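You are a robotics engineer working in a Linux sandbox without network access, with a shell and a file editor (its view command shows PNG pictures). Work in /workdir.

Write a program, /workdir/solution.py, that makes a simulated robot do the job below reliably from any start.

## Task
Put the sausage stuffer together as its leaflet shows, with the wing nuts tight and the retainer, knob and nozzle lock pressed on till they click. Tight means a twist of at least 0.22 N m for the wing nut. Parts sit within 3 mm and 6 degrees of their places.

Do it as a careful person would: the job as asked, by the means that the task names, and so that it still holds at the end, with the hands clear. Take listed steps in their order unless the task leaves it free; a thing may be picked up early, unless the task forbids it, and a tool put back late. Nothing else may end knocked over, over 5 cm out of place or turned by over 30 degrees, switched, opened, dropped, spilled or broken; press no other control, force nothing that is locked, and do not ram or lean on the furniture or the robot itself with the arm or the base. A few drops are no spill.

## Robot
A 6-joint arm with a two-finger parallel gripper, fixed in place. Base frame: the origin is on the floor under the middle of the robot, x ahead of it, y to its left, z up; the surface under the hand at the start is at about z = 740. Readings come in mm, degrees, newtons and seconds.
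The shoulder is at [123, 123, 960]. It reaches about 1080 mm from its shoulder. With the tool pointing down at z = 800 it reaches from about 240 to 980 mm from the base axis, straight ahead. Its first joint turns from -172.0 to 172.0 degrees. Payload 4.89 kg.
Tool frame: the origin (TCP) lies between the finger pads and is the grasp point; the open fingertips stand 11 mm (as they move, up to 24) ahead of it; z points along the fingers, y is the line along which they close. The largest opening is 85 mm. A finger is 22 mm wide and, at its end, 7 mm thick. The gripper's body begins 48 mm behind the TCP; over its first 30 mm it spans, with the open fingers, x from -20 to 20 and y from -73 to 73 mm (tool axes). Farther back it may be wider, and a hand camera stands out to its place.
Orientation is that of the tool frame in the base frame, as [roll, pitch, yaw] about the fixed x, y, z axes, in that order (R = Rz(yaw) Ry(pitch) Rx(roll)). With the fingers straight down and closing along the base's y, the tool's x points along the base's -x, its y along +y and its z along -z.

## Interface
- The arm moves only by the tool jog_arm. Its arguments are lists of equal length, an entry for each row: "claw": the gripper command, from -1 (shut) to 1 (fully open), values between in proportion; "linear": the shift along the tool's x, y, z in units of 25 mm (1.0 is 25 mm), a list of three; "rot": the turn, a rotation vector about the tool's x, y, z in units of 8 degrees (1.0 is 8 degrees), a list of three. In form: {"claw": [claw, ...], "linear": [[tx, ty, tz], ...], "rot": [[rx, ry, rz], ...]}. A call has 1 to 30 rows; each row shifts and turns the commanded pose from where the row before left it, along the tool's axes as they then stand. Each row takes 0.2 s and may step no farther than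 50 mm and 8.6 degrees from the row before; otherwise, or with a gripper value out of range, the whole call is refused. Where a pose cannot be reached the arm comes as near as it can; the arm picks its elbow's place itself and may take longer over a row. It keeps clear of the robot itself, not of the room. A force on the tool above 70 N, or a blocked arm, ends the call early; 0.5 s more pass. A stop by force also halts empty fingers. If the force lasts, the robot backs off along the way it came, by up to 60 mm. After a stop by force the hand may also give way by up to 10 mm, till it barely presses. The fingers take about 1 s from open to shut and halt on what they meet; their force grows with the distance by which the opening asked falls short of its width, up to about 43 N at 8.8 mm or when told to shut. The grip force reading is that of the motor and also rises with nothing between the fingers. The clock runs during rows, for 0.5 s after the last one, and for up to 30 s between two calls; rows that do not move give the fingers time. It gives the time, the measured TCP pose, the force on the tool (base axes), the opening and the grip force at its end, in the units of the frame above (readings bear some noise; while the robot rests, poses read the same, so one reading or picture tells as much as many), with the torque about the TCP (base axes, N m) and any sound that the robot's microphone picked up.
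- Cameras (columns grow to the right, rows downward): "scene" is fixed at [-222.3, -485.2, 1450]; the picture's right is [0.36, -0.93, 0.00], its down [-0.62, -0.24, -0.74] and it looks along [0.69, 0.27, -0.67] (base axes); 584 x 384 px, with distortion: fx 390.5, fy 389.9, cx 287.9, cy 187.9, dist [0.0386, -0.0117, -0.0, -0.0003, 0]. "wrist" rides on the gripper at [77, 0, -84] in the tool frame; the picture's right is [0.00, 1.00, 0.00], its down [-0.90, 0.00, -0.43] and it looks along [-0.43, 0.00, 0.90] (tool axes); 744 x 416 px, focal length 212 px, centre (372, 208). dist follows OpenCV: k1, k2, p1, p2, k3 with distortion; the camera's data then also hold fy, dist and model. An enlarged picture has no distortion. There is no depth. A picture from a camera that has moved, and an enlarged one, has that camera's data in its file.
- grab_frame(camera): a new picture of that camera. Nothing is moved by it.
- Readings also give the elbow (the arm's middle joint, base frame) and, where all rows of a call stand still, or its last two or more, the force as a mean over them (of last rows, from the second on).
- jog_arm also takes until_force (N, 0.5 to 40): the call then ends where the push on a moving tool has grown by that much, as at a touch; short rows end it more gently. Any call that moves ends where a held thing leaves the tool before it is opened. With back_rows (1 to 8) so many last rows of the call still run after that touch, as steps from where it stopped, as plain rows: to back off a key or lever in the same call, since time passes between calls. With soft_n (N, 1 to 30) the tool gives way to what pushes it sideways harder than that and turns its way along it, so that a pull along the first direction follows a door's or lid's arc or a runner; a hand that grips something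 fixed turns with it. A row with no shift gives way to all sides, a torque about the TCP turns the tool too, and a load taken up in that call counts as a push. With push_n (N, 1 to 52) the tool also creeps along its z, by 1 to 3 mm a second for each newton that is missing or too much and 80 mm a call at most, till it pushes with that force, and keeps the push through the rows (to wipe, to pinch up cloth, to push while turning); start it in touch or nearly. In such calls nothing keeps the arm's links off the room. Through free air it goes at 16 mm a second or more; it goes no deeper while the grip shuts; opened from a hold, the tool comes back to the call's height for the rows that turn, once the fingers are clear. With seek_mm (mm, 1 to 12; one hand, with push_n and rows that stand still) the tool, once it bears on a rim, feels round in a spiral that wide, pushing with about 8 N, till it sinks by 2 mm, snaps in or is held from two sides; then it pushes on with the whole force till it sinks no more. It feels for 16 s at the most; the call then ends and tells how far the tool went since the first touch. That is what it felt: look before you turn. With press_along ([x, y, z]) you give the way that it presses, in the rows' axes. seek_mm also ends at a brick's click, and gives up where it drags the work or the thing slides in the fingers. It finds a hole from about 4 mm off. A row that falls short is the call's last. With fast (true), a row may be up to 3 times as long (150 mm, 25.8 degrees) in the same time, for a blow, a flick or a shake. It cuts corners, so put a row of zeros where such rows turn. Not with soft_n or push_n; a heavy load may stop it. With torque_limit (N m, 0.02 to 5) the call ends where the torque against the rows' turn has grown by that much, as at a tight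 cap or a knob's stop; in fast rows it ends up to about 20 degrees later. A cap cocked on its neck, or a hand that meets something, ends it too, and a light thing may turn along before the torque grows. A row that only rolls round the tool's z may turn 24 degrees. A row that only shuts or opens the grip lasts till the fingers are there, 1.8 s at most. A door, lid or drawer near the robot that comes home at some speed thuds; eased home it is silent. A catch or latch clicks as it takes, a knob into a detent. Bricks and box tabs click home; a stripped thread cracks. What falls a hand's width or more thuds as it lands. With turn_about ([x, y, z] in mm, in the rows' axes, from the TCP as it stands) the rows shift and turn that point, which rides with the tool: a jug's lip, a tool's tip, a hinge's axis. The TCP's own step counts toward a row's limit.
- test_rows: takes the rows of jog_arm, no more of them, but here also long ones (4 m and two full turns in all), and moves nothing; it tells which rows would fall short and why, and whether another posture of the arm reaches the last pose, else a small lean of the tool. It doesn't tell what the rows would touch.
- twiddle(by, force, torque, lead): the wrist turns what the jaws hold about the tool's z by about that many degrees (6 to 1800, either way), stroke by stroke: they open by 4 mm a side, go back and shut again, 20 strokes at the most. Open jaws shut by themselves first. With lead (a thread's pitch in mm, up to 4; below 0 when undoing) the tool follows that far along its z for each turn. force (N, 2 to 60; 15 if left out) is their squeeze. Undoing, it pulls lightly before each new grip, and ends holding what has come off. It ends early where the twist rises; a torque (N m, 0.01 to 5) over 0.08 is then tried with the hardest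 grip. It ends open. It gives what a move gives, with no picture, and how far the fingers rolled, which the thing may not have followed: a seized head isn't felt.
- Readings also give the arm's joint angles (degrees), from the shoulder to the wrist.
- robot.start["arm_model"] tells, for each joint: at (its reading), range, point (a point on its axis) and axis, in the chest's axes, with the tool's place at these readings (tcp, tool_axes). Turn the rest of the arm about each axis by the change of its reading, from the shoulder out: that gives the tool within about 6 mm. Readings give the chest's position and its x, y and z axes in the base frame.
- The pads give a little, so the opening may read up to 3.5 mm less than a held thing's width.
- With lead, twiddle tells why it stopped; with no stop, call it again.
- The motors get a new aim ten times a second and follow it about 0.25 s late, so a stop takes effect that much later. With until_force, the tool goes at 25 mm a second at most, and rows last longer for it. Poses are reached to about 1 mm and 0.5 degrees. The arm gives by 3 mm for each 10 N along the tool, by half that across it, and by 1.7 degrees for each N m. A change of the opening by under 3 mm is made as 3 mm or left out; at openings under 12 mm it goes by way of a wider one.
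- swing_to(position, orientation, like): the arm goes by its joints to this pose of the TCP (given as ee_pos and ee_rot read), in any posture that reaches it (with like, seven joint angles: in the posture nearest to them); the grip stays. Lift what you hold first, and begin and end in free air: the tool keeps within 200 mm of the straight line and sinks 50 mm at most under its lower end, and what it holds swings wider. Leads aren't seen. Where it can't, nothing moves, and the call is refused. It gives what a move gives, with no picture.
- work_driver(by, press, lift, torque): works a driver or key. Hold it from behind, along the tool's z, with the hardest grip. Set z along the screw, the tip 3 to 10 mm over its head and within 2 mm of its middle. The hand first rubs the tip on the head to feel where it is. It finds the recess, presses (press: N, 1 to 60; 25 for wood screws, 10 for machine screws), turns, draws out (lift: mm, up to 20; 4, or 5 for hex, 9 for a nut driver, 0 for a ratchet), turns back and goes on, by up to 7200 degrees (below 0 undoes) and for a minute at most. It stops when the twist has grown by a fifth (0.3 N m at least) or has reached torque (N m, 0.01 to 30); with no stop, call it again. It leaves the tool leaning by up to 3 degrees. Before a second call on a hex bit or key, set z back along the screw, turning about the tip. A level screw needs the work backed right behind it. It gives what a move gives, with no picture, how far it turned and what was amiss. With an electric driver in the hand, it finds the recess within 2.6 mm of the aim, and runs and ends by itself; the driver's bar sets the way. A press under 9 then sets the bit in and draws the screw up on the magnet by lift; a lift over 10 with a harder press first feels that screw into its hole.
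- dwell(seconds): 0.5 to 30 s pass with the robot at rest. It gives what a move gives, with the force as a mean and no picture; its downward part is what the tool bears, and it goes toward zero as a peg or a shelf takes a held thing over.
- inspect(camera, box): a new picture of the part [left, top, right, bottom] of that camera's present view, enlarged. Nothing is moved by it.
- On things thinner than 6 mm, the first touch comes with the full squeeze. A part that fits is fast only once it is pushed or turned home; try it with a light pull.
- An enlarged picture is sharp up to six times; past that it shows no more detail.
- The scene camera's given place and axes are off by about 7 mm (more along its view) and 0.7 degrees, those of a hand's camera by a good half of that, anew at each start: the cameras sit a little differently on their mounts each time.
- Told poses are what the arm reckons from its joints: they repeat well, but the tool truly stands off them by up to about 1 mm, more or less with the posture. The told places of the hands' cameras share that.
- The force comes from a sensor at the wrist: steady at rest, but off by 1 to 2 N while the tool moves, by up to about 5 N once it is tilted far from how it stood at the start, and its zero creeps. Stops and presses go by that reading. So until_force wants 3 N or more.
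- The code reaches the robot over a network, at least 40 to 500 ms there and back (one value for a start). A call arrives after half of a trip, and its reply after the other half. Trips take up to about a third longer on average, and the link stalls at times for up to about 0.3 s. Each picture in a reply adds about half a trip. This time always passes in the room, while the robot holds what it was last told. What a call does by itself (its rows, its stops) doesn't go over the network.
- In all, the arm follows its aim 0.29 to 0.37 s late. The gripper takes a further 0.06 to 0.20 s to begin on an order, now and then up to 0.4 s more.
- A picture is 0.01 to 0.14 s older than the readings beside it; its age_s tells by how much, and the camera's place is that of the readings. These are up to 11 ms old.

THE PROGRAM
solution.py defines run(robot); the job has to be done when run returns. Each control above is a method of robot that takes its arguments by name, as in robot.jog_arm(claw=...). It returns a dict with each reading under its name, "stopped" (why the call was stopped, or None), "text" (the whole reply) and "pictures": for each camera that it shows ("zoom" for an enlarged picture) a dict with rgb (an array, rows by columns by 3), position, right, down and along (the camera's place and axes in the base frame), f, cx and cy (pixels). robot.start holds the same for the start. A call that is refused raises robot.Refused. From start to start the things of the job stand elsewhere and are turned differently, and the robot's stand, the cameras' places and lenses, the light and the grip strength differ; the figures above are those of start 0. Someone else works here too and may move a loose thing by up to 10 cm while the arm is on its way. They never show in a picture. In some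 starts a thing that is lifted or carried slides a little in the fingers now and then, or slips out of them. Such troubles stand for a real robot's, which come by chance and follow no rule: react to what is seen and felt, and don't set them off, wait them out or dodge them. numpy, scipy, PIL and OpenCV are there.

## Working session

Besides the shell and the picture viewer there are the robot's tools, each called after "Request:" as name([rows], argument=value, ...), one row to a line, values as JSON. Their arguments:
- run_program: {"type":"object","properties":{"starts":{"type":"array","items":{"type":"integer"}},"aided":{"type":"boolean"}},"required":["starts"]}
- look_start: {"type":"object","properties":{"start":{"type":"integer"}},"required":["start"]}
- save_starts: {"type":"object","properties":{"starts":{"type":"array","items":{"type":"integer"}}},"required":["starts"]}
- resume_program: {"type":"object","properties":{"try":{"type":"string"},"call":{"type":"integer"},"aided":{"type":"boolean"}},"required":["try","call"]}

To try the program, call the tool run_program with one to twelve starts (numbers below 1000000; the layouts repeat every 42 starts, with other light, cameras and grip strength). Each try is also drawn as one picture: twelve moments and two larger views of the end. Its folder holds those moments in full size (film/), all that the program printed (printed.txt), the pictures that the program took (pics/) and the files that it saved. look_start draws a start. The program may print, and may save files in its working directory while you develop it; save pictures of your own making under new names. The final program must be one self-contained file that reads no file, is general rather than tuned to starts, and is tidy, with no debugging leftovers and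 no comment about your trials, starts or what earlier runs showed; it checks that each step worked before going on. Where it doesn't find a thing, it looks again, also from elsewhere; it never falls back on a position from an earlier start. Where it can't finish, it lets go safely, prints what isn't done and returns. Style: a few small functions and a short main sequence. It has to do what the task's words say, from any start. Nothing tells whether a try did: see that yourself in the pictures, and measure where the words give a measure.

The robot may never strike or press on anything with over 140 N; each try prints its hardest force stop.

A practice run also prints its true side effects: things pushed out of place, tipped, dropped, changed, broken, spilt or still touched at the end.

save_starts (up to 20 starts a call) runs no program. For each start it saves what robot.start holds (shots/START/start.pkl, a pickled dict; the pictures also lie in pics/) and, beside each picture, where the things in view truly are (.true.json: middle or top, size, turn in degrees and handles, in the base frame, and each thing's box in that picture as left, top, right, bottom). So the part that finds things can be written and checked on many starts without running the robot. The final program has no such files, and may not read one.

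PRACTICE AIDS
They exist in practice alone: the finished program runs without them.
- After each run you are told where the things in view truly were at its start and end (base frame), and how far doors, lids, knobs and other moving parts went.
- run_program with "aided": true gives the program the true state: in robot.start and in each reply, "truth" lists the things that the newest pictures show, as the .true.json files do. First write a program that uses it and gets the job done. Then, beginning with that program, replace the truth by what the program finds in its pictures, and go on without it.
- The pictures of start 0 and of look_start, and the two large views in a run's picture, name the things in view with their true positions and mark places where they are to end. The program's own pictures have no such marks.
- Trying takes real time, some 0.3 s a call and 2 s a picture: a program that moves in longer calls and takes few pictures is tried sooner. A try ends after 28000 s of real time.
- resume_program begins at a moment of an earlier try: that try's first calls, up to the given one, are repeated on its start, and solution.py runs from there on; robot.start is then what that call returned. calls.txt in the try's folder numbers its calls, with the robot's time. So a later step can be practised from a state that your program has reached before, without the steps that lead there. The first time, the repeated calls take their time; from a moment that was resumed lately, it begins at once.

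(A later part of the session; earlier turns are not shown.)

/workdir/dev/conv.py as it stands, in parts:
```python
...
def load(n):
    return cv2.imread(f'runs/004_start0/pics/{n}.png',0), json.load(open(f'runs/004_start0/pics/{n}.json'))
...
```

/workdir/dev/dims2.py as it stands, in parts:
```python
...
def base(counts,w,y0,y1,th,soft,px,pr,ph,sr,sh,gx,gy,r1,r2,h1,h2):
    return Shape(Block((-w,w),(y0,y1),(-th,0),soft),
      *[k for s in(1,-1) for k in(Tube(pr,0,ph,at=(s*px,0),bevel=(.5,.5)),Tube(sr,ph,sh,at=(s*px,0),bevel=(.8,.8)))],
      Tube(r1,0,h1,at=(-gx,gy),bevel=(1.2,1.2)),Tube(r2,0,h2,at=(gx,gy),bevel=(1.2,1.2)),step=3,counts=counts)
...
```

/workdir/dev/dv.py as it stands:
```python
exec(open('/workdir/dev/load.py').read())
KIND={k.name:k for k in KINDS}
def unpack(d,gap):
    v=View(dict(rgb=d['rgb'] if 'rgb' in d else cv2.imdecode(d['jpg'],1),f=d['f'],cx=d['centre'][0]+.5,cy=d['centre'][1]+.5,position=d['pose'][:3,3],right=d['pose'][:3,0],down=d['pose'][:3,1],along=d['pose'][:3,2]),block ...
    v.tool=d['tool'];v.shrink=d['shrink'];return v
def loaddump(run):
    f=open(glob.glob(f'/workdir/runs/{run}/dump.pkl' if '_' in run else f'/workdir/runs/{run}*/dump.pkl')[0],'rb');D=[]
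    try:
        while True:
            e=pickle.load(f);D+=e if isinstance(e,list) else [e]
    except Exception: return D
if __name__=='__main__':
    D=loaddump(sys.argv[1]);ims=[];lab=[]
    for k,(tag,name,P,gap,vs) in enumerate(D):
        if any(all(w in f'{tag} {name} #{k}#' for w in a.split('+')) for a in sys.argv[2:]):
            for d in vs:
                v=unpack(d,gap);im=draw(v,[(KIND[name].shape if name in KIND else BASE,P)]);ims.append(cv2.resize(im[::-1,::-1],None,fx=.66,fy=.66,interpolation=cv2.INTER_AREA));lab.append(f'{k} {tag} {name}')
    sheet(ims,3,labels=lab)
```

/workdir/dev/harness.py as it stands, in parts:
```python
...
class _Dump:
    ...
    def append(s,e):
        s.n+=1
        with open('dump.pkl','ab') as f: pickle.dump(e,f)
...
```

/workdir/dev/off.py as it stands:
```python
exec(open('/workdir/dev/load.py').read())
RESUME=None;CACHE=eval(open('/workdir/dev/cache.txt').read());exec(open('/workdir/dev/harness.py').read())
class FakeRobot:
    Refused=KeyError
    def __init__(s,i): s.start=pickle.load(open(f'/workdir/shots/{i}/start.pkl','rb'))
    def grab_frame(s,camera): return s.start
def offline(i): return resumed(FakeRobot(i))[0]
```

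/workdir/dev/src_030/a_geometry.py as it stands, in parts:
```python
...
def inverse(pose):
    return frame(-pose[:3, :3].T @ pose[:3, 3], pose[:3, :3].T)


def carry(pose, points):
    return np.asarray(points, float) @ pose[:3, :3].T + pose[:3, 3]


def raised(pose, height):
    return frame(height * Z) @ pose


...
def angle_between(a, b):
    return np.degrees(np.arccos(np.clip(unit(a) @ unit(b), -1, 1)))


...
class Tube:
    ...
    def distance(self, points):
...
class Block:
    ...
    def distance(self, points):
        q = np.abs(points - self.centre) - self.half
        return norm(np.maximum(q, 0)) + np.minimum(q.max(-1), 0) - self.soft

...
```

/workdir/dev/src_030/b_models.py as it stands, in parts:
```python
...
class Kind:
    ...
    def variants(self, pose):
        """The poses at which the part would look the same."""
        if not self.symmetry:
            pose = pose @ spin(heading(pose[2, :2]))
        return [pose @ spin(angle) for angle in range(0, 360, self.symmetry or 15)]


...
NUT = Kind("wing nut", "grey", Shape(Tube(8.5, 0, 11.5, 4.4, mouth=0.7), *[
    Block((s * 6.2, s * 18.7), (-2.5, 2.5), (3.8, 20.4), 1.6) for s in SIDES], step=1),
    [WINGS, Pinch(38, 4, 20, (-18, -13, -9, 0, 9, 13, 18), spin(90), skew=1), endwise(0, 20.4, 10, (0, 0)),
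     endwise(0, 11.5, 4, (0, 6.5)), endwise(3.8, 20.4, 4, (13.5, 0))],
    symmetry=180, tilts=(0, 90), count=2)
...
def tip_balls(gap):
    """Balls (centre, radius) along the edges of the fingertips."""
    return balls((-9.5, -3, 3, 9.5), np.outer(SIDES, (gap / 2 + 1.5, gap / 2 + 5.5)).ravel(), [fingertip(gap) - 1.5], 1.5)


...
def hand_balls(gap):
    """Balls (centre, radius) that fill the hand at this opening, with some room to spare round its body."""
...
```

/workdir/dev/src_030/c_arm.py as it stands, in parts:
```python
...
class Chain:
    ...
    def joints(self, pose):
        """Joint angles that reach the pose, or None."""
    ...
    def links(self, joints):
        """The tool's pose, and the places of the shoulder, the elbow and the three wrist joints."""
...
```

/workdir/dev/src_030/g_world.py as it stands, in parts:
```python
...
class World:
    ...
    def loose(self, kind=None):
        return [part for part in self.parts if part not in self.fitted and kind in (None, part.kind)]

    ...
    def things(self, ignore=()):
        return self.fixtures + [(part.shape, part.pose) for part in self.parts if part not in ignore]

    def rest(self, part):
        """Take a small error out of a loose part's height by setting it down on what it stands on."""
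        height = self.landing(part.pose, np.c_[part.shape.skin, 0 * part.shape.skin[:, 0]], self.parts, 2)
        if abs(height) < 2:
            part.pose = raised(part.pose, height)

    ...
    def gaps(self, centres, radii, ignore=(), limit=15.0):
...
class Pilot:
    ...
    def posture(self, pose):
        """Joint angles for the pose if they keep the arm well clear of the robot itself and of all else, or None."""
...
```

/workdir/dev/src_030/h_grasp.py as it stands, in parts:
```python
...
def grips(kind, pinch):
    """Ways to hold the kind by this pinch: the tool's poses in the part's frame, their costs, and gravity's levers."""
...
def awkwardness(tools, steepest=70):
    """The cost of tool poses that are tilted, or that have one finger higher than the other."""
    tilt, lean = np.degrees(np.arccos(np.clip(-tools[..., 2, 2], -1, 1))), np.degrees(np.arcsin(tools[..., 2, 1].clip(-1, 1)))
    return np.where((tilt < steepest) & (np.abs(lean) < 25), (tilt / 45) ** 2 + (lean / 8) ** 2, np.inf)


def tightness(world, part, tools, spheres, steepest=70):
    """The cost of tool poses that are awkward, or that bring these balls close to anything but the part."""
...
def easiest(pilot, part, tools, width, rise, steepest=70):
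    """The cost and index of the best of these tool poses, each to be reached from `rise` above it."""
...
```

View /workdir/dev/m.png

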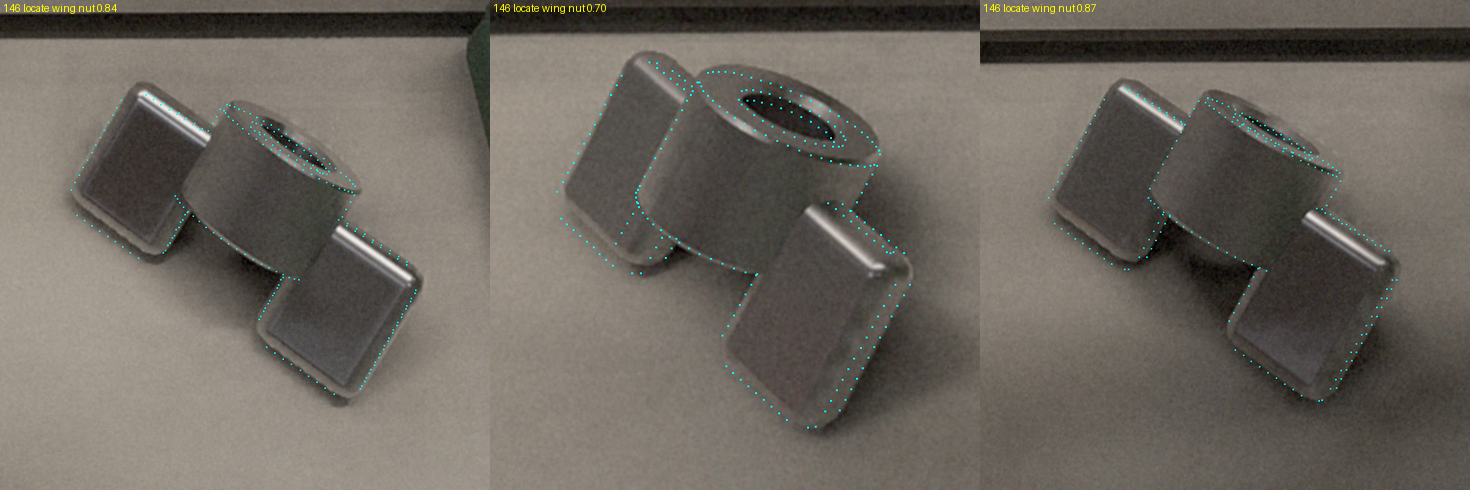

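```bash
cd /workdir/dev; export OMP_NUM_THREADS=1; grep -n "== 11" -A60 ../runs/030_start12/printed.txt | cut -c1-200 | head -80; cat > t37.py <<'EOF'
exec(open('/workdir/dev/off.py').read())
exec(open('/workdir/dev/dv.py').read().split("if __name__")[0].split('\n',1)[1])
RESUME=pickle.load(open('/workdir/runs/030_start12/state11.pkl','rb'))
job=offline(12);D=loaddump('030_start12');w=job.world
tag,name,P,gap,vs=D[146]
nut=w.loose(NUT)[0];nut.pose=P
job.arm.aim=job.arm.pose=vs[-1]['tool'];job.arm.gap=85
print((inverse(w.base)@P).round(2), w.base[:3,3],P[:3,3])
w.rest(nut);print((inverse(w.base)@nut.pose).round(2))
starts=np.array(NUT.variants(nut.pose))
for pinch in NUT.pinches:
    poses,costs,lev=grips(NUT,pinch)
    tools=(starts[:,None]@poses).reshape(-1,4,4)
    a=awkwardness(tools);t=tightness(w,nut,tools,tip_balls(pinch.width));t2=tightness(w,nut,tools,np.vstack([hand_balls(round(pinch.width+10)),hand_balls(round(pinch.width))]))
    ok=[i for i in np.flatnonzero(t2<np.inf) if job.pilot.posture(tools[i]) is not None]
    print(pinch.width,len(tools),np.isfinite(a).sum(),np.isfinite(t).sum(),np.isfinite(t2).sum(),len(ok),easiest(job.pilot,nut,tools,pinch.width,50))
EOF
python3 t37.py
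```

```text
248:== 11 wing nut 1418.5 cpu 108
249-  #105 confirm palm knob 0.86 moved [ 0.2  0.2 -0.4] tilt 0.1 at [233.6 -75.8  -5.8] TRUE-est [-0.1 -0.7 -0.1] tilt 0/0
250-  #106 confirm wide nozzle 0.87 moved [0.4 0.2 0.7] tilt 0.2 at [317.8  12.4  -4.7] TRUE-est [ 0.1 -0.  -1.3] tilt 0/0
251-  #107 confirm thin nozzle 0.66 moved [ 0.9 -0.5 -3.1] tilt 3.7 at [174.7 -77.6  -8.3] TRUE-est [-1.4  0.4  2.5] tilt 0/4
252-  #108 locate wing nut 0.79 moved [-0.2  0.3 -0.2] tilt 88.9 at [282.8  61.    2.4] TRUE-est [-0.1 -0.5 -0. ] tilt 90/89
253-  plan False 3.3 w 16.599999999999998 tilt 3 origin in tool [19.33 12.1  24.86]
254-  #109 confirm wing nut 0.77 moved [ 0.5 -2.1 -4.4] tilt 88.1 at [284.   62.9  -1.9] TRUE-est [-0.5  1.6  4.1] tilt 90/88
255-  at pick -5.5 [-0.13 -0.45  0.16] [0.5, 0.7, 0.3] 16.7 31.2
256-  #110 watch [0.89 0.84] [-0.4  0.1  0.1 -0.8  0.  -0.5] gap 16.7 31.9 TRUE-est [ 0.2 -0.5 -0.2] tilt 90/89
257-     slid 0.3 [-0.2  0.  -0.3] -0.7
258-  #111 watch [0.91 0.85] [-1.6  0.5  2.7  1.  -0.  -2. ] gap 16.7 31.7 TRUE-est [0.2 0.2 0.4] tilt 90/89
259-     slid 0.2 [-0.8  0.   1.3] -4.0
260-  #112 watch [0.92 0.86] [-1.6  0.6  3.  -0.9  0.   0.6] gap 16.7 31.4 TRUE-est [-0.1 -0.5  0.3] tilt 90/89
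261-     slid 0.7 [-0.7  0.   1.4] -11.7
262-  lower -0.1 at [186.   75.1   2.5] off [ 0.42 -0.58] [0.4, 0.2, 0.9] True 16.7 None
263-  #113 locate wing nut 0.84 moved [ 0.4 -0.7  0. ] tilt 88.4 at [186.2  75.2   2.6] TRUE-est [ 0.   0.1 -0.3] tilt 90/88
264-  result False [ 248.18   75.18 -169.4 ] 88.4
265-  #114 locate wing nut 0.76 moved [ 0.2 -0.2 -1.9] tilt 88.4 at [186.   75.4   0.7] TRUE-est [-0.2  0.3  1.6] tilt 90/88
266-  plan False 2.3 w 20.4 tilt 3 origin in tool [ -3.05 -10.2   20.59]
267-  #115 confirm wing nut 0.77 moved [ 0.9  2.1 -3.3] tilt 92.7 at [184.1  74.6  -1.8] TRUE-est [-1.1 -1.8  4.9] tilt 90/93
268-  at pick -3.0 [-0.34 -0.28 -2.18] [1.0, 0.4, 3.4] 21.3 34.9
269-  #116 watch [0.81 0.73] [-1.  -0.1  0.7  3.2 -0.   0.4] gap 21.3 34.5 TRUE-est [-1.1 -0.8  1.6] tilt 90/88
270-     slid 0.8 [-0.7  0.   0.3] 2.5
271-  #117 watch [0.75 0.75] [ 0.8  0.  -1.5  0.1  0.  -0.3] gap 20.8 35.0 TRUE-est [-0.7 -0.4  1.2] tilt 89/88
272-     slid 0.5 [ 0.5  0.  -1.1] -0.7
273-  #118 watch [0.76 0.71] [ 0.5  0.  -1.2 -0.   0.  -0.3] gap 20.8 34.4 TRUE-est [-0.8 -0.6  1.4] tilt 89/88
274-     slid 0.5 [ 0.3  0.  -0.9] -0.7
275-  lower -1.1 at [185.5  74.9   2.8] off [ 0.58 -0.21] [0.3, 1.2, 0.1] False 20.8 None
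276-  #119 locate wing nut 0.84 moved [ 0.3 -0.9 -1.5] tilt 90.5 at [186.   75.1   2.8] TRUE-est [ 0.1  0.3 -0.1] tilt 90/91
277-  result False [ 248.04   75.14 -169.23] 90.6
278-  #120 locate wing nut 0.80 moved [-0. -0. -2.] tilt 88.2 at [186.1  75.2   0.4] TRUE-est [0.1 0.3 1.9] tilt 90/88
279-  plan False 2.5 w 11.5 tilt 5 origin in tool [-6.71  5.75 23.08]
280-  #121 confirm wing nut 0.86 moved [ 0.2 -0.2  1.5] tilt 90.7 at [186.1  75.5   2.3] TRUE-est [-0.1  0.6  0.4] tilt 90/91
281-  at pick -4.7 [-0.16 -1.1  -3.1 ] [-0.1, 0.8, 0.2] 19.7 33.6
282-Trying again: the fingers did not get hold of the wing nut.
283-  #122 locate wing nut 0.55 moved [ 2.2 -4.2 -6. ] tilt 86.6 at [190.4  80.7  -5.9] TRUE-est [-1.2  3.6  6.9] tilt 129/87
284-  plan False 4.0 w 11.5 tilt 10 origin in tool [-2.01  5.75 27.77]
285-  #123 confirm wing nut 0.36 moved [-2.3 -3.5 -5. ] tilt 88.7 at [194.7  81.6 -10.5] TRUE-est [ 1.1  7.1 11.9] tilt 129/89
286-Trying again: the wing nut has been moved.
287-  survey 325 -65 ['wing nut'] 1608.9
288-  doubt wing nut 0.69 [191.  68.   2.] 128
289-  #124 confirm palm knob 0.00 moved [0. 0. 0.] tilt 0.1 at [233.9 -75.7  -5.4] TRUE-est [ 0.1 -0.5 -0.5] tilt 0/0
290-  #125 confirm wide nozzle 0.85 moved [0.3 0.7 0.5] tilt 0.4 at [317.6  12.   -4.8] TRUE-est [ 0.2 -0.4 -1.2] tilt 0/0
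291-  #126 confirm thin nozzle 0.00 moved [0. 0. 0.] tilt 0.1 at [175.7 -76.5  -5.2] TRUE-est [-0.5 -0.2 -0.6] tilt 0/0
292-  #127 locate wing nut 0.88 moved [ 0.1  0.8 -0.4] tilt 127.5 at [187.7  75.2   7.8] TRUE-est [-0.2  0.2 -0.1] tilt 129/127
293-  #128 locate wing nut 0.88 moved [-0.2 -0.2  0.2] tilt 129.9 at [188.1  74.9   8.6] TRUE-est [ 0.1  0.4 -0.6] tilt 129/130
294-  plan False 3.3 w 38 tilt 34 origin in tool [-3.98  0.   18.34]
295-  #129 confirm wing nut 0.81 moved [ 2.8 -1.2 -1.6] tilt 130.8 at [186.9  77.6   7.4] TRUE-est [-2.7  1.6  0.7] tilt 129/131
296-  at pick -3.9 [ 0.12  0.61 -1.87] [-0.7, 3.4, 7.0] 38.1 34.8
297-  !! MOVED wide nozzle [ 342. -579.  792.] [ 339. -582.  792.] tilt 0 t 1689.7 hand [ 466. -525.  775.]
298-  #130 watch [0.87 0.82] [-0.9 -0.1  1.8  0.1  3.4 -0.7] gap 38.1 34.7 TRUE-est [ 0.7 -0.3 -0.9] tilt 127/130
299-     slid 0.5 [-0.3  0.   1. ] 3.5
300-  #131 watch [0.94 0.89] [ 0.7  0.1 -1.   0.  -0.7 -0.2] gap 38.1 35.0 TRUE-est [ 0.9 -0.2 -0.6] tilt 127/130
301-     slid 0.1 [ 0.3  0.  -0.5] -0.7
302-  #132 watch [0.92 0.87] [ 0.6  0.1 -0.9  0.  -1.3 -0.4] gap 38.1 35.0 TRUE-est [ 0.1 -0.  -0.5] tilt 88/90
303-     slid 0.1 [ 0.4  0.  -0.7] -1.3
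304-  lower 1.6 at [187.5  75.2   4.3] off [ 0.15 -0.2 ] [0.6, 0.8, 1.2] True 38.1 None
305-  #133 locate wing nut 0.88 moved [-1.1 -2.4 -0.3] tilt 90.9 at [189.9  75.9   2.5] TRUE-est [-0.5 -0.2  0.3] tilt 90/91
306-  result False [ 251.88   75.9  -169.51] 90.9
307-  #134 locate wing nut 0.90 moved [-0.1  0.1  0.8] tilt 89.8 at [190.1  75.8   3.4] TRUE-est [-0.4 -0.3 -0.8] tilt 90/90
308-  plan False 10.1 w 38 tilt 48 origin in tool [ 4.6   0.   30.64]
[[  0.79  -0.36  -0.49 137.43]
 [ -0.61  -0.44  -0.66  97.9 ]
 [  0.02   0.82  -0.57  -2.61]
 [  0.     0.     0.     1.  ]] [ 557.99 -345.91  755.19] [ 529.86 -512.28  752.71]
[[  0.79  -0.36  -0.49 137.43]
 [ -0.61  -0.44  -0.66  97.9 ]
 [  0.02   0.82  -0.57  -1.81]
 [  0.     0.     0.     1.  ]]
5 10080 0 0 0 0 (inf, None)
38 88200 33810 1662 21 12 (inf, None)
20.4 20160 0 0 0 0 (inf, None)
11.5 20160 0 0 0 0 (inf, None)
16.599999999999998 20160 0 0 0 0 (inf, None)
```

```bash
cd /workdir/dev; grep -n "== 11" -A130 ../runs/030_start12/printed.txt | cut -c1-200 | sed -n 61,110p; python3 - <<'EOF'
import json
for i in (0,12):
    T=json.load(open(f'/workdir/shots/{i}/pics/000_scene.true.json'))
    T=T if isinstance(T,list) else T.get('things',T)
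    for u in T: print(i,u['name'],u.get('centre'),u.get('size'),u.get('tilt'))
    print()
EOF
```

```text
308-  plan False 10.1 w 38 tilt 48 origin in tool [ 4.6   0.   30.64]
309-  #135 confirm wing nut 0.85 moved [-0.2  0.3  2.5] tilt 91.0 at [189.9  75.4   5.3] TRUE-est [-0.2 -0.6 -2.5] tilt 90/91
310-  at pick -2.8 [ 0.3  -0.07 -0.74] [-0.4, 1.1, 3.0] 38.1 32.9
311-  #136 watch [0.91 0.86] [ 2.1 -0.3 -2.2  0.7  2.2 -0.6] gap 38.1 33.3 TRUE-est [-0.3 -0.3 -0. ] tilt 90/90
312-     slid 0.5 [ 1.6  0.  -1.6] 2.1
313-  #137 watch [0.94 0.9 ] [-1.6  0.2  2.2 -0.9 -2.5  0.8] gap 38.1 32.6 TRUE-est [-0.3 -0.3 -0.2] tilt 90/90
314-     slid 0.3 [-1.2  0.   1.7] -2.5
315-  #138 watch [0.97 0.82] [-1.6  0.3  2.5 -0.5 -4.3  0.4] gap 37.5 31.4 TRUE-est [-0.   0.3 -0.3] tilt 1/1
316-     slid 0.6 [-0.5  0.   1. ] -4.2
317-  lower 1.4 at [190.   65.2  -4.4] off [-0.08  0.1 ] [0.1, 0.7, -0.1] True 37.5 None
318-  #139 locate wing nut 0.52 moved [-0.2  0.   0.9] tilt 0.0 at [190.1  65.2  -5. ] TRUE-est [-0.5  0.4 -0.4] tilt 0/0
319-  #140 locate wing nut 0.77 moved [-0.2  0.6  0.5] tilt 0.0 at [189.9  64.7  -4.5] TRUE-est [-0.3 -0.2 -0.9] tilt 0/0
320-  result False [ 251.86   64.68 -176.49] 0.1
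321-  #141 locate wing nut 0.84 moved [0.2 0.  1.5] tilt 0.0 at [189.7  64.8  -4.4] TRUE-est [-0.4 -0.2 -1. ] tilt 0/0
322-  plan True 1.4 w 5 tilt 0 origin in tool [ 0.    0.   36.39]
323-  #142 confirm wing nut 0.88 moved [ 1.1 -2.  -1.5] tilt 0.3 at [190.4  67.   -7.4] TRUE-est [-1.5  1.8  2.1] tilt 0/0
324-  at pick -5.5 [0.76 0.39 0.31] [0.3, 1.0, 1.6] 4.9 35.0
325-  #143 watch [0.74 0.68] [-0.6  0.1 -0.4  0.4 -0.4  0. ] gap 4.9 34.6 TRUE-est [-0.  -0.6  0.5] tilt 0/0
326-     slid 0.8 [-0.4  0.  -0.7] -0.4
327-  #144 watch [0.71 0.69] [-0.2  0.   0.   0.3  0.8  0. ] gap 4.9 34.7 TRUE-est [-0.  -0.8  0.6] tilt 0/0
328-     slid 0.2 [-0.1  0.  -0.1] 0.8
329-Trying again: the wing nut slipped out of the fingers.
330-  survey 0 -45 ['wing nut'] 1841.2
331-  doubt wing nut 0.71 [133.  91.  -8.] 121
332-  #145 confirm thin nozzle 0.00 moved [0. 0. 0.] tilt 0.1 at [175.7 -76.5  -5.2] TRUE-est [-1.5 -3.2 -0.6] tilt 0/0
333-  #146 locate wing nut 0.85 moved [-0.   0.   0.2] tilt 124.5 at [137.4  97.9  -2.6] TRUE-est [ 0.3 -0.8 -0.1] tilt 129/125
334-Trying again: there is no way to grip the wing nut.
335-Trying again: there is no way to grip the wing nut.
336-Trying again: there is no way to grip the wing nut.
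337-Trying again: there is no way to grip the wing nut.
338-Trying again: there is no way to grip the wing nut.
339-Trying again: there is no way to grip the wing nut.
340-Trying again: there is no way to grip the wing nut.
341-Trying again: there is no way to grip the wing nut.
342-Trying again: there is no way to grip the wing nut.
343-Traceback (most recent call last):
344-  File "solution.py", line 1789, in run
345-    save_state(job,k);LOG('==',k,STEPS[k].kind.name,job.arm.reading['time'],'cpu',round(time.process_time()));job.install(STEPS[k])
346-                                                                                                              ~~~~~~~~~~~^^^^^^^^^^
347-  File "solution.py", line 1698, in install
348-    raise Stuck(f"the {step.kind.name} could not be fitted")
349-<run_path>.Stuck: the wing nut could not be fitted
350-
351-
352-
353-                                                                                                                                                                                                    
0 outlet cup [748.0, -74.0, 774.0] [59.0, 88.0, 48.0] 0
0 gasket [785.0, 117.0, 760.0] [52.0, 52.0, 5.0] 0
0 plunger [827.0, -154.0, 839.0] [46.0, 46.0, 178.0] 0
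0 piston seal [724.0, 58.0, 761.0] [46.0, 46.0, 6.0] 0
0 barrel [885.0, -28.0, 810.0] [52.0, 52.0, 120.0] 0
0 cross head [838.0, 32.0, 756.0] [156.0, 48.0, 12.0] 0
0 guide bush [363.0, -566.0, 760.0] [30.0, 30.0, 21.0] 0
0 washer [367.0, -282.0, 759.0] [24.0, 24.0, 3.0] 0
0 washer [316.0, -330.0, 759.0] [24.0, 24.0, 3.0] 0
0 steel nozzle [168.0, -470.0, 752.0] [30.0, 75.0, 30.0] 103
0 wide nozzle [445.0, -457.0, 792.0] [30.0, 30.0, 85.0] 0
0 thin nozzle [396.0, -359.0, 782.0] [30.0, 30.0, 65.0] 0
0 retainer disc [679.0, 14.0, 755.0] [44.0, 44.0, 11.0] 0
0 wing nut [553.0, -442.0, 758.0] [38.0, 17.0, 21.0] 90
0 wing nut [363.0, -425.0, 758.0] [38.0, 17.0, 21.0] 90
0 palm knob [493.0, -496.0, 768.0] [42.0, 42.0, 37.0] 0

12 outlet cup [672.0, -155.0, 774.0] [59.0, 88.0, 48.0] 0
12 gasket [706.0, 36.0, 760.0] [52.0, 52.0, 5.0] 0
12 plunger [892.0, -89.0, 839.0] [46.0, 46.0, 178.0] 0
12 piston seal [646.0, -24.0, 761.0] [46.0, 46.0, 6.0] 0
12 barrel [793.0, -149.0, 810.0] [52.0, 52.0, 120.0] 0
12 cross head [834.0, -15.0, 755.0] [156.0, 48.0, 12.0] 7
12 guide bush [197.0, -444.0, 760.0] [30.0, 30.0, 21.0] 0
12 washer [293.0, -363.0, 759.0] [24.0, 24.0, 3.0] 0
12 washer [243.0, -413.0, 759.0] [24.0, 24.0, 3.0] 0
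12 steel nozzle [118.0, -494.0, 759.0] [30.0, 75.0, 30.0] 12
12 wide nozzle [342.0, -579.0, 792.0] [30.0, 30.0, 85.0] 0
12 thin nozzle [379.0, -416.0, 782.0] [30.0, 30.0, 65.0] 0
12 retainer disc [588.0, -82.0, 755.0] [44.0, 44.0, 11.0] 0
12 wing nut [314.0, -390.0, 758.0] [38.0, 17.0, 21.0] 90
12 wing nut [329.0, -646.0, 758.0] [38.0, 17.0, 21.0] 90
12 palm knob [339.0, -457.0, 768.0] [42.0, 42.0, 37.0] 0
```

```bash
cd /workdir/dev; export OMP_NUM_THREADS=1; cat >> t37.py <<'EOF'
pinch=NUT.pinches[1];poses,costs,lev=grips(NUT,pinch);tools=(starts[:,None]@poses).reshape(-1,4,4)
sph=np.vstack([hand_balls(48),hand_balls(38)])
t2=tightness(w,nut,tools,sph);t=tightness(w,nut,tools,tip_balls(38))
def who(T,sph):
    c=carry(T,sph[:,:3]);out=[]
    for k,(s,p) in enumerate(w.things([nut])):
        d=s.distance(carry(inverse(p),c))-sph[:,3]
        if d.min()<1: out.append((['base','leaflet','table'][k] if k<3 else k,round(d.min(),1),sph[d.argmin()].round().tolist()))
    return out
for i in np.flatnonzero(t2<np.inf):
    T=tools[i];B=inverse(w.base)@T
    print(i,'tilt',round(angle_between(T[:3,2],-Z)),'z',B[:3,2],'x',B[:3,0],job.pilot.posture(T) is not None,[who(raised(T,h),hand_balls(48)) for h in (10,30,60)])
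from collections import Counter
C=Counter()
for i in np.flatnonzero(t<np.inf)[::5]:
    if angle_between(tools[i][:3,2],-Z)<40: C[tuple((a,tuple(c)) for a,b,c in who(tools[i],sph))]+=1
for k,v in C.most_common(15): print(v,k)
EOF
python3 t37.py | tail -38 | cut -c1-330; ls ../runs/030_start12/pics | tail -30
```

```text
11.5 20160 0 0 0 0 (inf, None)
16.599999999999998 20160 0 0 0 0 (inf, None)
5358 tilt 8 z [-0.06 -0.12 -0.99] x [-0.61 -0.78  0.13] True [[], [(7, np.float64(-3.8), [82.0, -8.0, -104.0, 20.0])], [(7, np.float64(-0.2), [82.0, -8.0, -99.0, 20.0])]]
5365 tilt 8 z [-0.06 -0.12 -0.99] x [-0.61 -0.78  0.13] True [[], [(7, np.float64(-3.8), [82.0, -8.0, -104.0, 20.0])], [(7, np.float64(-0.8), [82.0, -8.0, -99.0, 20.0])]]
5372 tilt 8 z [-0.06 -0.12 -0.99] x [-0.61 -0.78  0.13] True [[], [(7, np.float64(-3.7), [82.0, -8.0, -104.0, 20.0])], [(7, np.float64(-1.5), [82.0, -8.0, -99.0, 20.0])]]
5463 tilt 8 z [-0.06 -0.12 -0.99] x [-0.61 -0.78  0.13] True [[], [(7, np.float64(-5.5), [82.0, -8.0, -104.0, 20.0])], [(7, np.float64(-2.6), [82.0, -8.0, -99.0, 20.0])]]
5470 tilt 8 z [-0.06 -0.12 -0.99] x [-0.61 -0.78  0.13] True [[], [(7, np.float64(-5.4), [82.0, -8.0, -104.0, 20.0])], [(7, np.float64(-3.3), [82.0, -8.0, -99.0, 20.0])]]
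5568 tilt 8 z [-0.06 -0.12 -0.99] x [-0.61 -0.78  0.13] True [[], [(7, np.float64(-7.0), [82.0, -8.0, -104.0, 20.0])], [(7, np.float64(-5.0), [82.0, -8.0, -99.0, 20.0])]]
6093 tilt 2 z [ 0.   -0.03 -1.  ] x [-0.61 -0.79  0.03] True [[], [(7, np.float64(-8.9), [82.0, -8.0, -104.0, 20.0])], [(7, np.float64(-12.7), [82.0, -8.0, -99.0, 20.0]), (17, np.float64(-1.7), [82.0, -8.0, -99.0, 20.0]), (22, np.float64(-0.8), [82.0, 8.0, -104.0, 20.0])]]
6100 tilt 2 z [ 0.   -0.03 -1.  ] x [-0.61 -0.79  0.03] True [[], [(7, np.float64(-8.1), [82.0, -8.0, -104.0, 20.0])], [(7, np.float64(-13.2), [82.0, -8.0, -99.0, 20.0]), (17, np.float64(-1.7), [82.0, -8.0, -99.0, 20.0]), (22, np.float64(-0.8), [82.0, 8.0, -104.0, 20.0])]]
6107 tilt 2 z [ 0.   -0.03 -1.  ] x [-0.61 -0.79  0.03] True [[], [(7, np.float64(-7.2), [82.0, -8.0, -104.0, 20.0])], [(7, np.float64(-13.5), [82.0, -8.0, -99.0, 20.0]), (17, np.float64(-1.7), [82.0, -8.0, -99.0, 20.0]), (22, np.float64(-0.8), [82.0, 8.0, -104.0, 20.0])]]
6114 tilt 2 z [ 0.   -0.03 -1.  ] x [-0.61 -0.79  0.03] True [[], [(7, np.float64(-6.4), [82.0, -8.0, -104.0, 20.0])], [(7, np.float64(-13.7), [82.0, -8.0, -99.0, 20.0]), (17, np.float64(-1.8), [82.0, -8.0, -99.0, 20.0]), (22, np.float64(-0.7), [82.0, 8.0, -104.0, 20.0])]]
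6198 tilt 2 z [ 0.   -0.03 -1.  ] x [-0.61 -0.79  0.03] True [[], [(7, np.float64(-8.3), [82.0, -8.0, -104.0, 20.0])], [(7, np.float64(-14.9), [82.0, 8.0, -99.0, 20.0]), (17, np.float64(-3.9), [82.0, -8.0, -99.0, 20.0]), (22, np.float64(-2.9), [82.0, 8.0, -104.0, 20.0])]]
6205 tilt 2 z [ 0.   -0.03 -1.  ] x [-0.61 -0.79  0.03] True [[], [(7, np.float64(-7.4), [82.0, -8.0, -104.0, 20.0])], [(7, np.float64(-15.3), [82.0, 8.0, -99.0, 20.0]), (17, np.float64(-3.9), [82.0, -8.0, -99.0, 20.0]), (22, np.float64(-2.8), [82.0, 8.0, -104.0, 20.0])]]
6212 tilt 2 z [ 0.   -0.03 -1.  ] x [-0.61 -0.79  0.03] False [[], [(7, np.float64(-6.4), [82.0, -8.0, -104.0, 20.0])], [(7, np.float64(-15.4), [82.0, 8.0, -99.0, 20.0]), (17, np.float64(-3.9), [82.0, -8.0, -99.0, 20.0]), (22, np.float64(-2.7), [82.0, 8.0, -104.0, 20.0])]]
79453 tilt 11 z [ 0.13  0.13 -0.98] x [0.6  0.78 0.18] False [[], [], []]
79454 tilt 14 z [ 0.24  0.04 -0.97] x [0.65 0.74 0.19] False [[], [], []]
79663 tilt 11 z [ 0.13  0.13 -0.98] x [0.6  0.78 0.18] False [[], [(7, np.float64(0.5), [-45.0, 7.0, -118.0, 15.0])], [(7, np.float64(-0.3), [-45.0, 7.0, -105.0, 15.0])]]
80188 tilt 5 z [ 0.07  0.05 -1.  ] x [0.61 0.79 0.08] False [[], [], []]
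80398 tilt 5 z [ 0.07  0.05 -1.  ] x [0.61 0.79 0.08] False [[], [], []]
80405 tilt 5 z [ 0.07  0.05 -1.  ] x [0.61 0.79 0.08] False [[], [], []]
80412 tilt 5 z [ 0.07  0.05 -1.  ] x [0.61 0.79 0.08] False [[], [], []]
80503 tilt 5 z [ 0.07  0.05 -1.  ] x [0.61 0.79 0.08] False [[], [], []]
11 (('leaflet', (82.0, -8.0, -99.0, 20.0)), (3, (10.0, 30.0, 20.0, 2.0)))
9 (('leaflet', (82.0, -8.0, -99.0, 20.0)), ('table', (10.0, -24.0, 21.0, 2.0)))
8 (('leaflet', (-45.0, 7.0, -92.0, 15.0)), (3, (-10.0, -30.0, 20.0, 2.0)))
8 ((3, (-10.0, -30.0, 20.0, 2.0)),)
7 (('leaflet', (-11.0, 50.0, -29.0, 10.0)),)
7 ((3, (10.0, 30.0, 20.0, 2.0)),)
6 (('leaflet', (-11.0, 50.0, -29.0, 10.0)), (3, (-10.0, -30.0, 20.0, 2.0)))
4 (('leaflet', (-45.0, 7.0, -92.0, 15.0)), (3, (-8.0, -28.0, 18.0, 4.0)))
4 (('leaflet', (-45.0, 7.0, -92.0, 15.0)), ('table', (-10.0, -24.0, 21.0, 2.0)), (3, (-8.0, -28.0, 12.0, 4.0)))
4 (('leaflet', (-11.0, 50.0, -29.0, 10.0)), ('table', (-10.0, 24.0, 21.0, 2.0)))
4 (('leaflet', (52.0, 0.0, -119.0, 14.0)), (3, (10.0, 30.0, 20.0, 2.0)))
3 (('table', (-10.0, -24.0, 21.0, 2.0)), (3, (-10.0, -30.0, 20.0, 2.0)))
3 (('leaflet', (82.0, -8.0, -99.0, 20.0)), ('table', (10.0, 24.0, 21.0, 2.0)), (3, (4.0, 34.0, 11.0, 4.0)))
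3 (('leaflet', (82.0, -8.0, -99.0, 20.0)),)
3 (('leaflet', (82.0, -8.0, -99.0, 20.0)), ('table', (10.0, 24.0, 21.0, 2.0)), (3, (10.0, 30.0, 20.0, 2.0)))
880_zoom.json
880_zoom.png
883_zoom.json
883_zoom.png
893_zoom.json
893_zoom.png
896_zoom.json
896_zoom.png
899_zoom.json
899_zoom.png
905_zoom.json
905_zoom.png
909_zoom.json
909_zoom.png
912_zoom.json
912_zoom.png
915_zoom.json
915_zoom.png
922_zoom.json
922_zoom.png
926_zoom.json
926_zoom.png
929_zoom.json
929_zoom.png
940_zoom.json
940_zoom.png
943_zoom.json
943_zoom.png
946_zoom.json
946_zoom.png
```

```bash
cd /workdir/dev; export OMP_NUM_THREADS=1; grep -h -A8 "slipped\|fell" ../runs/0{25,26,27,30}_*/printed.txt | grep -E "slipped|fell|found|doubt" | cut -c1-120 | head -90
```

```text
Trying again: the outlet cup slipped out of the fingers.
  found 0 outlet cup 0.72 [-217.  -68.   19.] 0
Trying again: the piston seal slipped out of the fingers.
Trying again: the piston seal slipped out of the fingers.
  found 1 steel nozzle 0.71 [ 398. -200.    5.] 98
Trying again: the plunger slipped out of the fingers.
  found 2 plunger 0.74 [-177. -163.    4.] 99
Trying again: the outlet cup slipped out of the fingers.
  found 0 outlet cup 0.77 [-219.  -70.   19.] 0
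Trying again: the piston seal slipped out of the fingers.
  found 0 piston seal 0.83 [-318. -152.    4.] 15
  found 0 piston seal 0.81 [-319. -152.    4.] 14
Trying again: the piston seal slipped out of the fingers.
  found 0 piston seal 0.82 [-318. -152.    4.] 15
Trying again: the piston seal slipped out of the fingers.
  found 0 piston seal 0.81 [-318. -153.    4.] 15
Trying again: the piston seal slipped out of the fingers.
  found 0 piston seal 0.81 [-318. -153.    3.] 15
Trying again: the plunger slipped out of the fingers.
  found 2 washer 0.55 [  -4. -104.   10.] 75
Trying again: the outlet cup slipped out of the fingers.
  found 0 outlet cup 0.78 [-214.  -47.   20.] 0
Looking where it fell: the outlet cup slipped out of the fingers.
Trying again: the barrel slipped out of the fingers.
  found 0 barrel 0.82 [-390.   57.   54.] 0
Trying again: the wing nut slipped out of the fingers.
  found 1 wing nut 0.8 [149. -99.  -7.] 90
Trying again: the wing nut slipped out of the fingers.
  doubt wing nut 0.62 [320. -23.   3.] 91
Trying again: the wing nut slipped out of the fingers.
  found 0 wing nut 0.74 [-180. -126.    5.] 3
Trying again: the nozzle lock slipped out of the fingers.
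  found 0 nozzle lock 0.9 [171.  -1.   3.] 1
Trying again: the wing nut slipped out of the fingers.
  doubt wing nut 0.58 [292.  56.   4.] 83
Trying again: the wing nut slipped out of the fingers.
  doubt wing nut 0.71 [133.  91.  -8.] 121
Looking where it fell: the outlet cup slipped out of the fingers.
Trying again: the retainer disc slipped out of the fingers.
  found 1 retainer disc 0.79 [-122.  -54.   -1.] 29
Trying again: the wing nut slipped out of the fingers.
  found 2 wing nut 0.74 [247. -35.   3.] 90
Trying again: the wing nut slipped out of the fingers.
  found 2 wing nut 0.78 [243. -46.   2.] 128
Trying again: the wing nut slipped out of the fingers.
  doubt wing nut 0.66 [326.  55.   4.] 86
Trying again: the gasket slipped out of the fingers.
Trying again: the barrel slipped out of the fingers.
  found 0 barrel 0.85 [-343.   16.   55.] 0
Trying again: the nozzle lock slipped out of the fingers.
  found 0 nozzle lock 0.92 [231.   6.   3.] 0
Trying again: the nozzle lock slipped out of the fingers.
  found 0 nozzle lock 0.93 [290. -61.   3.] 1
```

```bash
cd /workdir/dev; export OMP_NUM_THREADS=1; cat >> t37.py <<'EOF'
for i in (79453,80188,80398):
    T=tools[i];j=job.arm.chain.joints(T);print(j)
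    places=job.arm.chain.links(j)[1][1:];centres=np.vstack([np.linspace(a,b,5) for a,b in zip(places,places[1:])])
    print(w.gaps(centres,62))
print(job.arm.chain.limits)
EOF
python3 t37.py | tail -12; cat src/a_geometry.py
```

```text
[ -55.99   40.73   97.25  146.83   95.88 -153.88]
[ 15.    15.    15.    15.    15.    15.    15.    15.     5.99 -11.33 -11.33 -13.06  -4.94   4.77  15.  ]
[ -57.03   41.35   93.12  137.99   93.16 -154.49]
[15.   15.   15.   15.   15.   15.   15.   15.   15.   -0.43 -0.43  5.33 14.16 15.   15.  ]
[ -56.87   41.29   93.86  138.66   93.17 -154.33]
[15.   15.   15.   15.   15.   15.   15.   15.   15.   -3.7  -3.7   0.98  9.59 15.   15.  ]
[[-170.  170.]
 [ -95.  112.]
 [   2.  164.]
 [ -66.  273.]
 [-170.  170.]
 [-175.  175.]]
"""Assembles the sausage stuffer in the order of its leaflet.

Lengths are in mm and angles in degrees; a pose is a 4 x 4 matrix in the robot's base frame.
"""
import copy
import functools
import itertools

import cv2
import numpy as np
from scipy.spatial.distance import cdist
from scipy.spatial.transform import Rotation

X, Y, Z = np.eye(3)
RANDOM = np.random.default_rng(0)
TABLE_TOP, MAT_TOP, PLATE_TOP = 740.0, 750.0, 755.3


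class Stuck(Exception):
    """The job cannot be finished."""


class Trouble(Exception):
    """A step did not go as planned."""


class Lost(Trouble):
    """A part has to be looked for anew."""

    def __init__(self, part, how):
        super().__init__(f"the {part.kind.name} {how}")
        self.part = part


# ---------------------------------------------------------------- poses

def turn(vector):
    """Rotation matrix of a rotation vector."""
    return cv2.Rodrigues(np.radians(np.asarray(vector, float)))[0]


def twist(matrix):
    """Rotation vector of a rotation matrix."""
    return Rotation.from_matrix(matrix[:3, :3]).as_rotvec(degrees=True)


def frame(origin=(0, 0, 0), axes=None):
    pose = np.eye(4)
    pose[:3, 3] = origin
    if axes is not None:
        pose[:3, :3] = axes
    return pose


def spin(angle, axis=Z):
    return frame(axes=turn(angle * axis))


def inverse(pose):
    return frame(-pose[:3, :3].T @ pose[:3, 3], pose[:3, :3].T)


def carry(pose, points):
    return np.asarray(points, float) @ pose[:3, :3].T + pose[:3, 3]


def raised(pose, height):
    return frame(height * Z) @ pose


def levelled(pose, height):
    """The pose set upright at this height."""
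    return frame([*pose[:2, 3], height], turn(heading(pose[:3, 0]) * Z))


def norm(vectors):
    return np.linalg.norm(vectors, axis=-1)


def unit(vectors):
    return vectors / (norm(vectors)[..., None] + 1e-12)


def heading(vector):
    return np.degrees(np.arctan2(vector[1], vector[0]))


def tween(poses, step):
    """The poses with others between them, no more than `step` mm or half as many degrees apart."""
    dense = [poses[0]]
    for a, b in zip(poses, poses[1:]):
        shift, rotation = b[:3, 3] - a[:3, 3], twist(inverse(a) @ b)
        shares = np.linspace(0, 1, int(max(norm(shift), 2 * norm(rotation)) / step) + 2)[1:]
        dense += [frame(a[:3, 3] + share * shift, a[:3, :3] @ turn(share * rotation)) for share in shares]
    return dense


def lattice(*ranges):
    """All points with a coordinate from each range."""
    return np.array(list(itertools.product(*ranges)), float)


def angle_between(a, b):
    return np.degrees(np.arccos(np.clip(unit(a) @ unit(b), -1, 1)))


# ---------------------------------------------------------------- solids
# An edge sample is a row (point, tangent, radius); with a radius it stands for the outline of a rod.

def line_samples(a, b, radius, step):
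    a, b = np.array(a, float), np.array(b, float)
    count = max(1, round(norm(b - a) / step))
    points = a + np.outer((np.arange(count) + 0.5) / count, b - a)
    sides = (radius, -radius) if radius else (0,)
    return np.vstack([np.c_[points, np.tile([*unit(b - a), r], (count, 1))] for r in sides])


def circle_samples(centre, radius, step):
    count = max(8, round(2 * np.pi * radius / step))
    angle = (np.arange(count) + 0.5) * 2 * np.pi / count
    c, s, zero = np.cos(angle), np.sin(angle), np.zeros(count)
    return np.c_[np.asarray(centre) + radius * np.c_[c, s, zero], -s, c, zero, zero]


class Tube:
    """An upright cylinder. It may have a bore with a chamfered `mouth`, and bevels (width, height) at top and foot."""

    def __init__(self, radius, bottom, top, bore=0, at=(0, 0), bevel=(0, 0), foot=(0, 0), mouth=0):
        self.radius, self.bottom, self.top = radius, bottom, top
        self.bore, self.at, self.bevel, self.foot, self.mouth = bore, at, bevel, foot, mouth

    def distance(self, points):
        r, z = np.hypot(points[..., 0] - self.at[0], points[..., 1] - self.at[1]), points[..., 2]
        a = np.maximum(r - self.radius, self.bore - r) if self.bore else r - self.radius
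        b = np.maximum(self.bottom - z, z - self.top)
        gap = np.hypot(np.maximum(a, 0), np.maximum(b, 0)) + np.minimum(np.maximum(a, b), 0)
        for (width, height), beyond in ((self.bevel, z - self.top), (self.foot, self.bottom - z)):
            if width:
                gap = np.maximum(gap, ((r - self.radius + width) * height + beyond * width) / np.hypot(width, height))
        return np.maximum(gap, (self.bore + self.mouth - r + b) / np.sqrt(2)) if self.mouth else gap

    def edges(self, step):
        low, high = self.bottom + self.foot[1], self.top - self.bevel[1]
        rings = {(self.radius, low), (self.radius, high), (self.radius - self.foot[0], self.bottom),
                 (self.radius - self.bevel[0], self.top), (self.bore, self.bottom + self.mouth),
                 (self.bore, self.top - self.mouth), *((self.bore + self.mouth, z) for z in (self.bottom, self.top))}
        sides = line_samples([*self.at, low], [*self.at, high], self.radius, step)
        return np.vstack([sides] + [circle_samples([*self.at, z], r, step) for r, z in sorted(rings) if r])


class Block:
    """A box over three ranges, its edges rounded by `soft`."""

    def __init__(self, xs, ys, zs, soft=0):
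        low, high = np.sort([xs, ys, zs]).T
        self.centre, self.half, self.soft = (low + high) / 2, (high - low) / 2 - soft, soft

    def distance(self, points):
        q = np.abs(points - self.centre) - self.half
        return norm(np.maximum(q, 0)) + np.minimum(q.max(-1), 0) - self.soft

    def edges(self, step):
        lines = []
        for axis, signs in itertools.product(range(3), itertools.product((-1, 1), repeat=2)):
            ends = [self.centre + self.half * np.insert(signs, axis, end) for end in (-1, 1)]
            lines.append(line_samples(*ends, self.soft, step))
        return np.vstack(lines)


class Shape:
    """A union of solids; `marks` are further level circles (centre, radius) that show on it."""

    def __init__(self, *solids, marks=(), step=1.5):
        self.solids = solids
        samples = np.vstack([s.edges(step) for s in solids])
        samples = np.vstack([samples[~self.seams(samples)]] + [circle_samples(*m, step) for m in marks])
        self.points, self.tangents, self.radii = samples[:, :3], samples[:, 3:6], samples[:, 6]
        self.skin = np.vstack([self.outline(eye)[0] for eye in 1e4 * np.array([X + Z, Y + Z])])
        low, high = self.skin.min(0), self.skin.max(0)
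        self.centre, self.reach = (low + high) / 2, norm(high - low) / 2
        length = (high - low).max()
        shares = np.linspace(-0.5, 0.5, 2 * int(length // 60) + 3)[1::2]
        self.spine = self.centre + np.outer(shares, length * np.eye(3)[(high - low).argmax()])
        scatter = RANDOM.uniform(low, high, (2000, 3))
        self.core = scatter[self.distance(scatter) < -0.5][:100]
        dots = np.vstack([self.skin[::5], np.linspace(0, 2 * self.centre[2] * Z, 12)])
        self.dots = np.c_[dots, np.ones(len(dots))]

    def distance(self, points):
        return np.min([s.distance(points) for s in self.solids], axis=0)

    def squashed(self, factor):
        """This shape, made narrower along y."""
        other, scale = copy.copy(self), np.array([1, factor, 1])
        other.points, other.tangents, other.core = self.points * scale, unit(self.tangents * scale), self.core * scale
        other.distance = lambda points: self.distance(points / scale)
        return other

    def seams(self, samples):
        """Which edge samples lie buried, or where one solid runs smoothly into the next."""
        across = unit(np.cross(samples[:, 3:6], (0.31, 0.53, 0.79)))
        probes = [np.cos(a) * across + np.sin(a) * np.cross(samples[:, 3:6], across) for a in np.arange(32) * np.pi / 16]
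        inside = (self.distance(samples[:, :3] + 0.3 * np.array(probes)) < 0).mean(0)
        return (samples[:, 6] == 0) & ((np.abs(inside - 0.5) < 0.07) | (inside > 0.9))

    def outline(self, eye, pick=slice(None)):
        """Points and tangents of the edges as they lie for a viewer at `eye`."""
        points, tangents, radii = self.points[pick], self.tangents[pick], self.radii[pick, None]
        toward = eye - points
        toward -= tangents * (toward * tangents).sum(-1, keepdims=True)
        far = norm(toward)[..., None] + 1e-9
        sine = np.clip(radii / far, -1, 1)
        aside = sine * toward + np.sqrt(1 - sine ** 2) * np.cross(tangents, toward)
        return points + radii * aside / far, tangents

    def hides(self, points, eye):
        """Which of the points this shape hides from `eye`."""
        rays, depth = unit(eye - points), np.full(len(points), 0.7)
        nearest = ((self.centre - points) * rays).sum(1)
        end = np.minimum(norm(eye - points), nearest + self.reach)
        hidden = np.zeros(len(points), bool)
        live = np.flatnonzero(norm(points + rays * nearest[:, None] - self.centre) < self.reach + 1)
        while len(live):
            gap = self.distance(points[live] + rays[live] * depth[live, None])
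            hidden[live] = gap < -0.1
            depth[live] += np.maximum(gap, 0) + 0.8 + 0.02 * depth[live]
            live = live[~hidden[live] & (depth[live] < end[live])]
        return hidden

    @functools.cache
    def facing(self, direction):
        """Indices of some edge samples that show from far off in this direction."""
        eye = self.centre + 400 * unit(np.array(direction, float))
        points, tangents = self.outline(eye)
        keep = np.flatnonzero(np.abs(tangents @ unit(eye - self.centre)) < 0.9)
        keep = RANDOM.permutation(keep)[:400]
        return keep[~self.hides(points[keep], eye)][:70]
```

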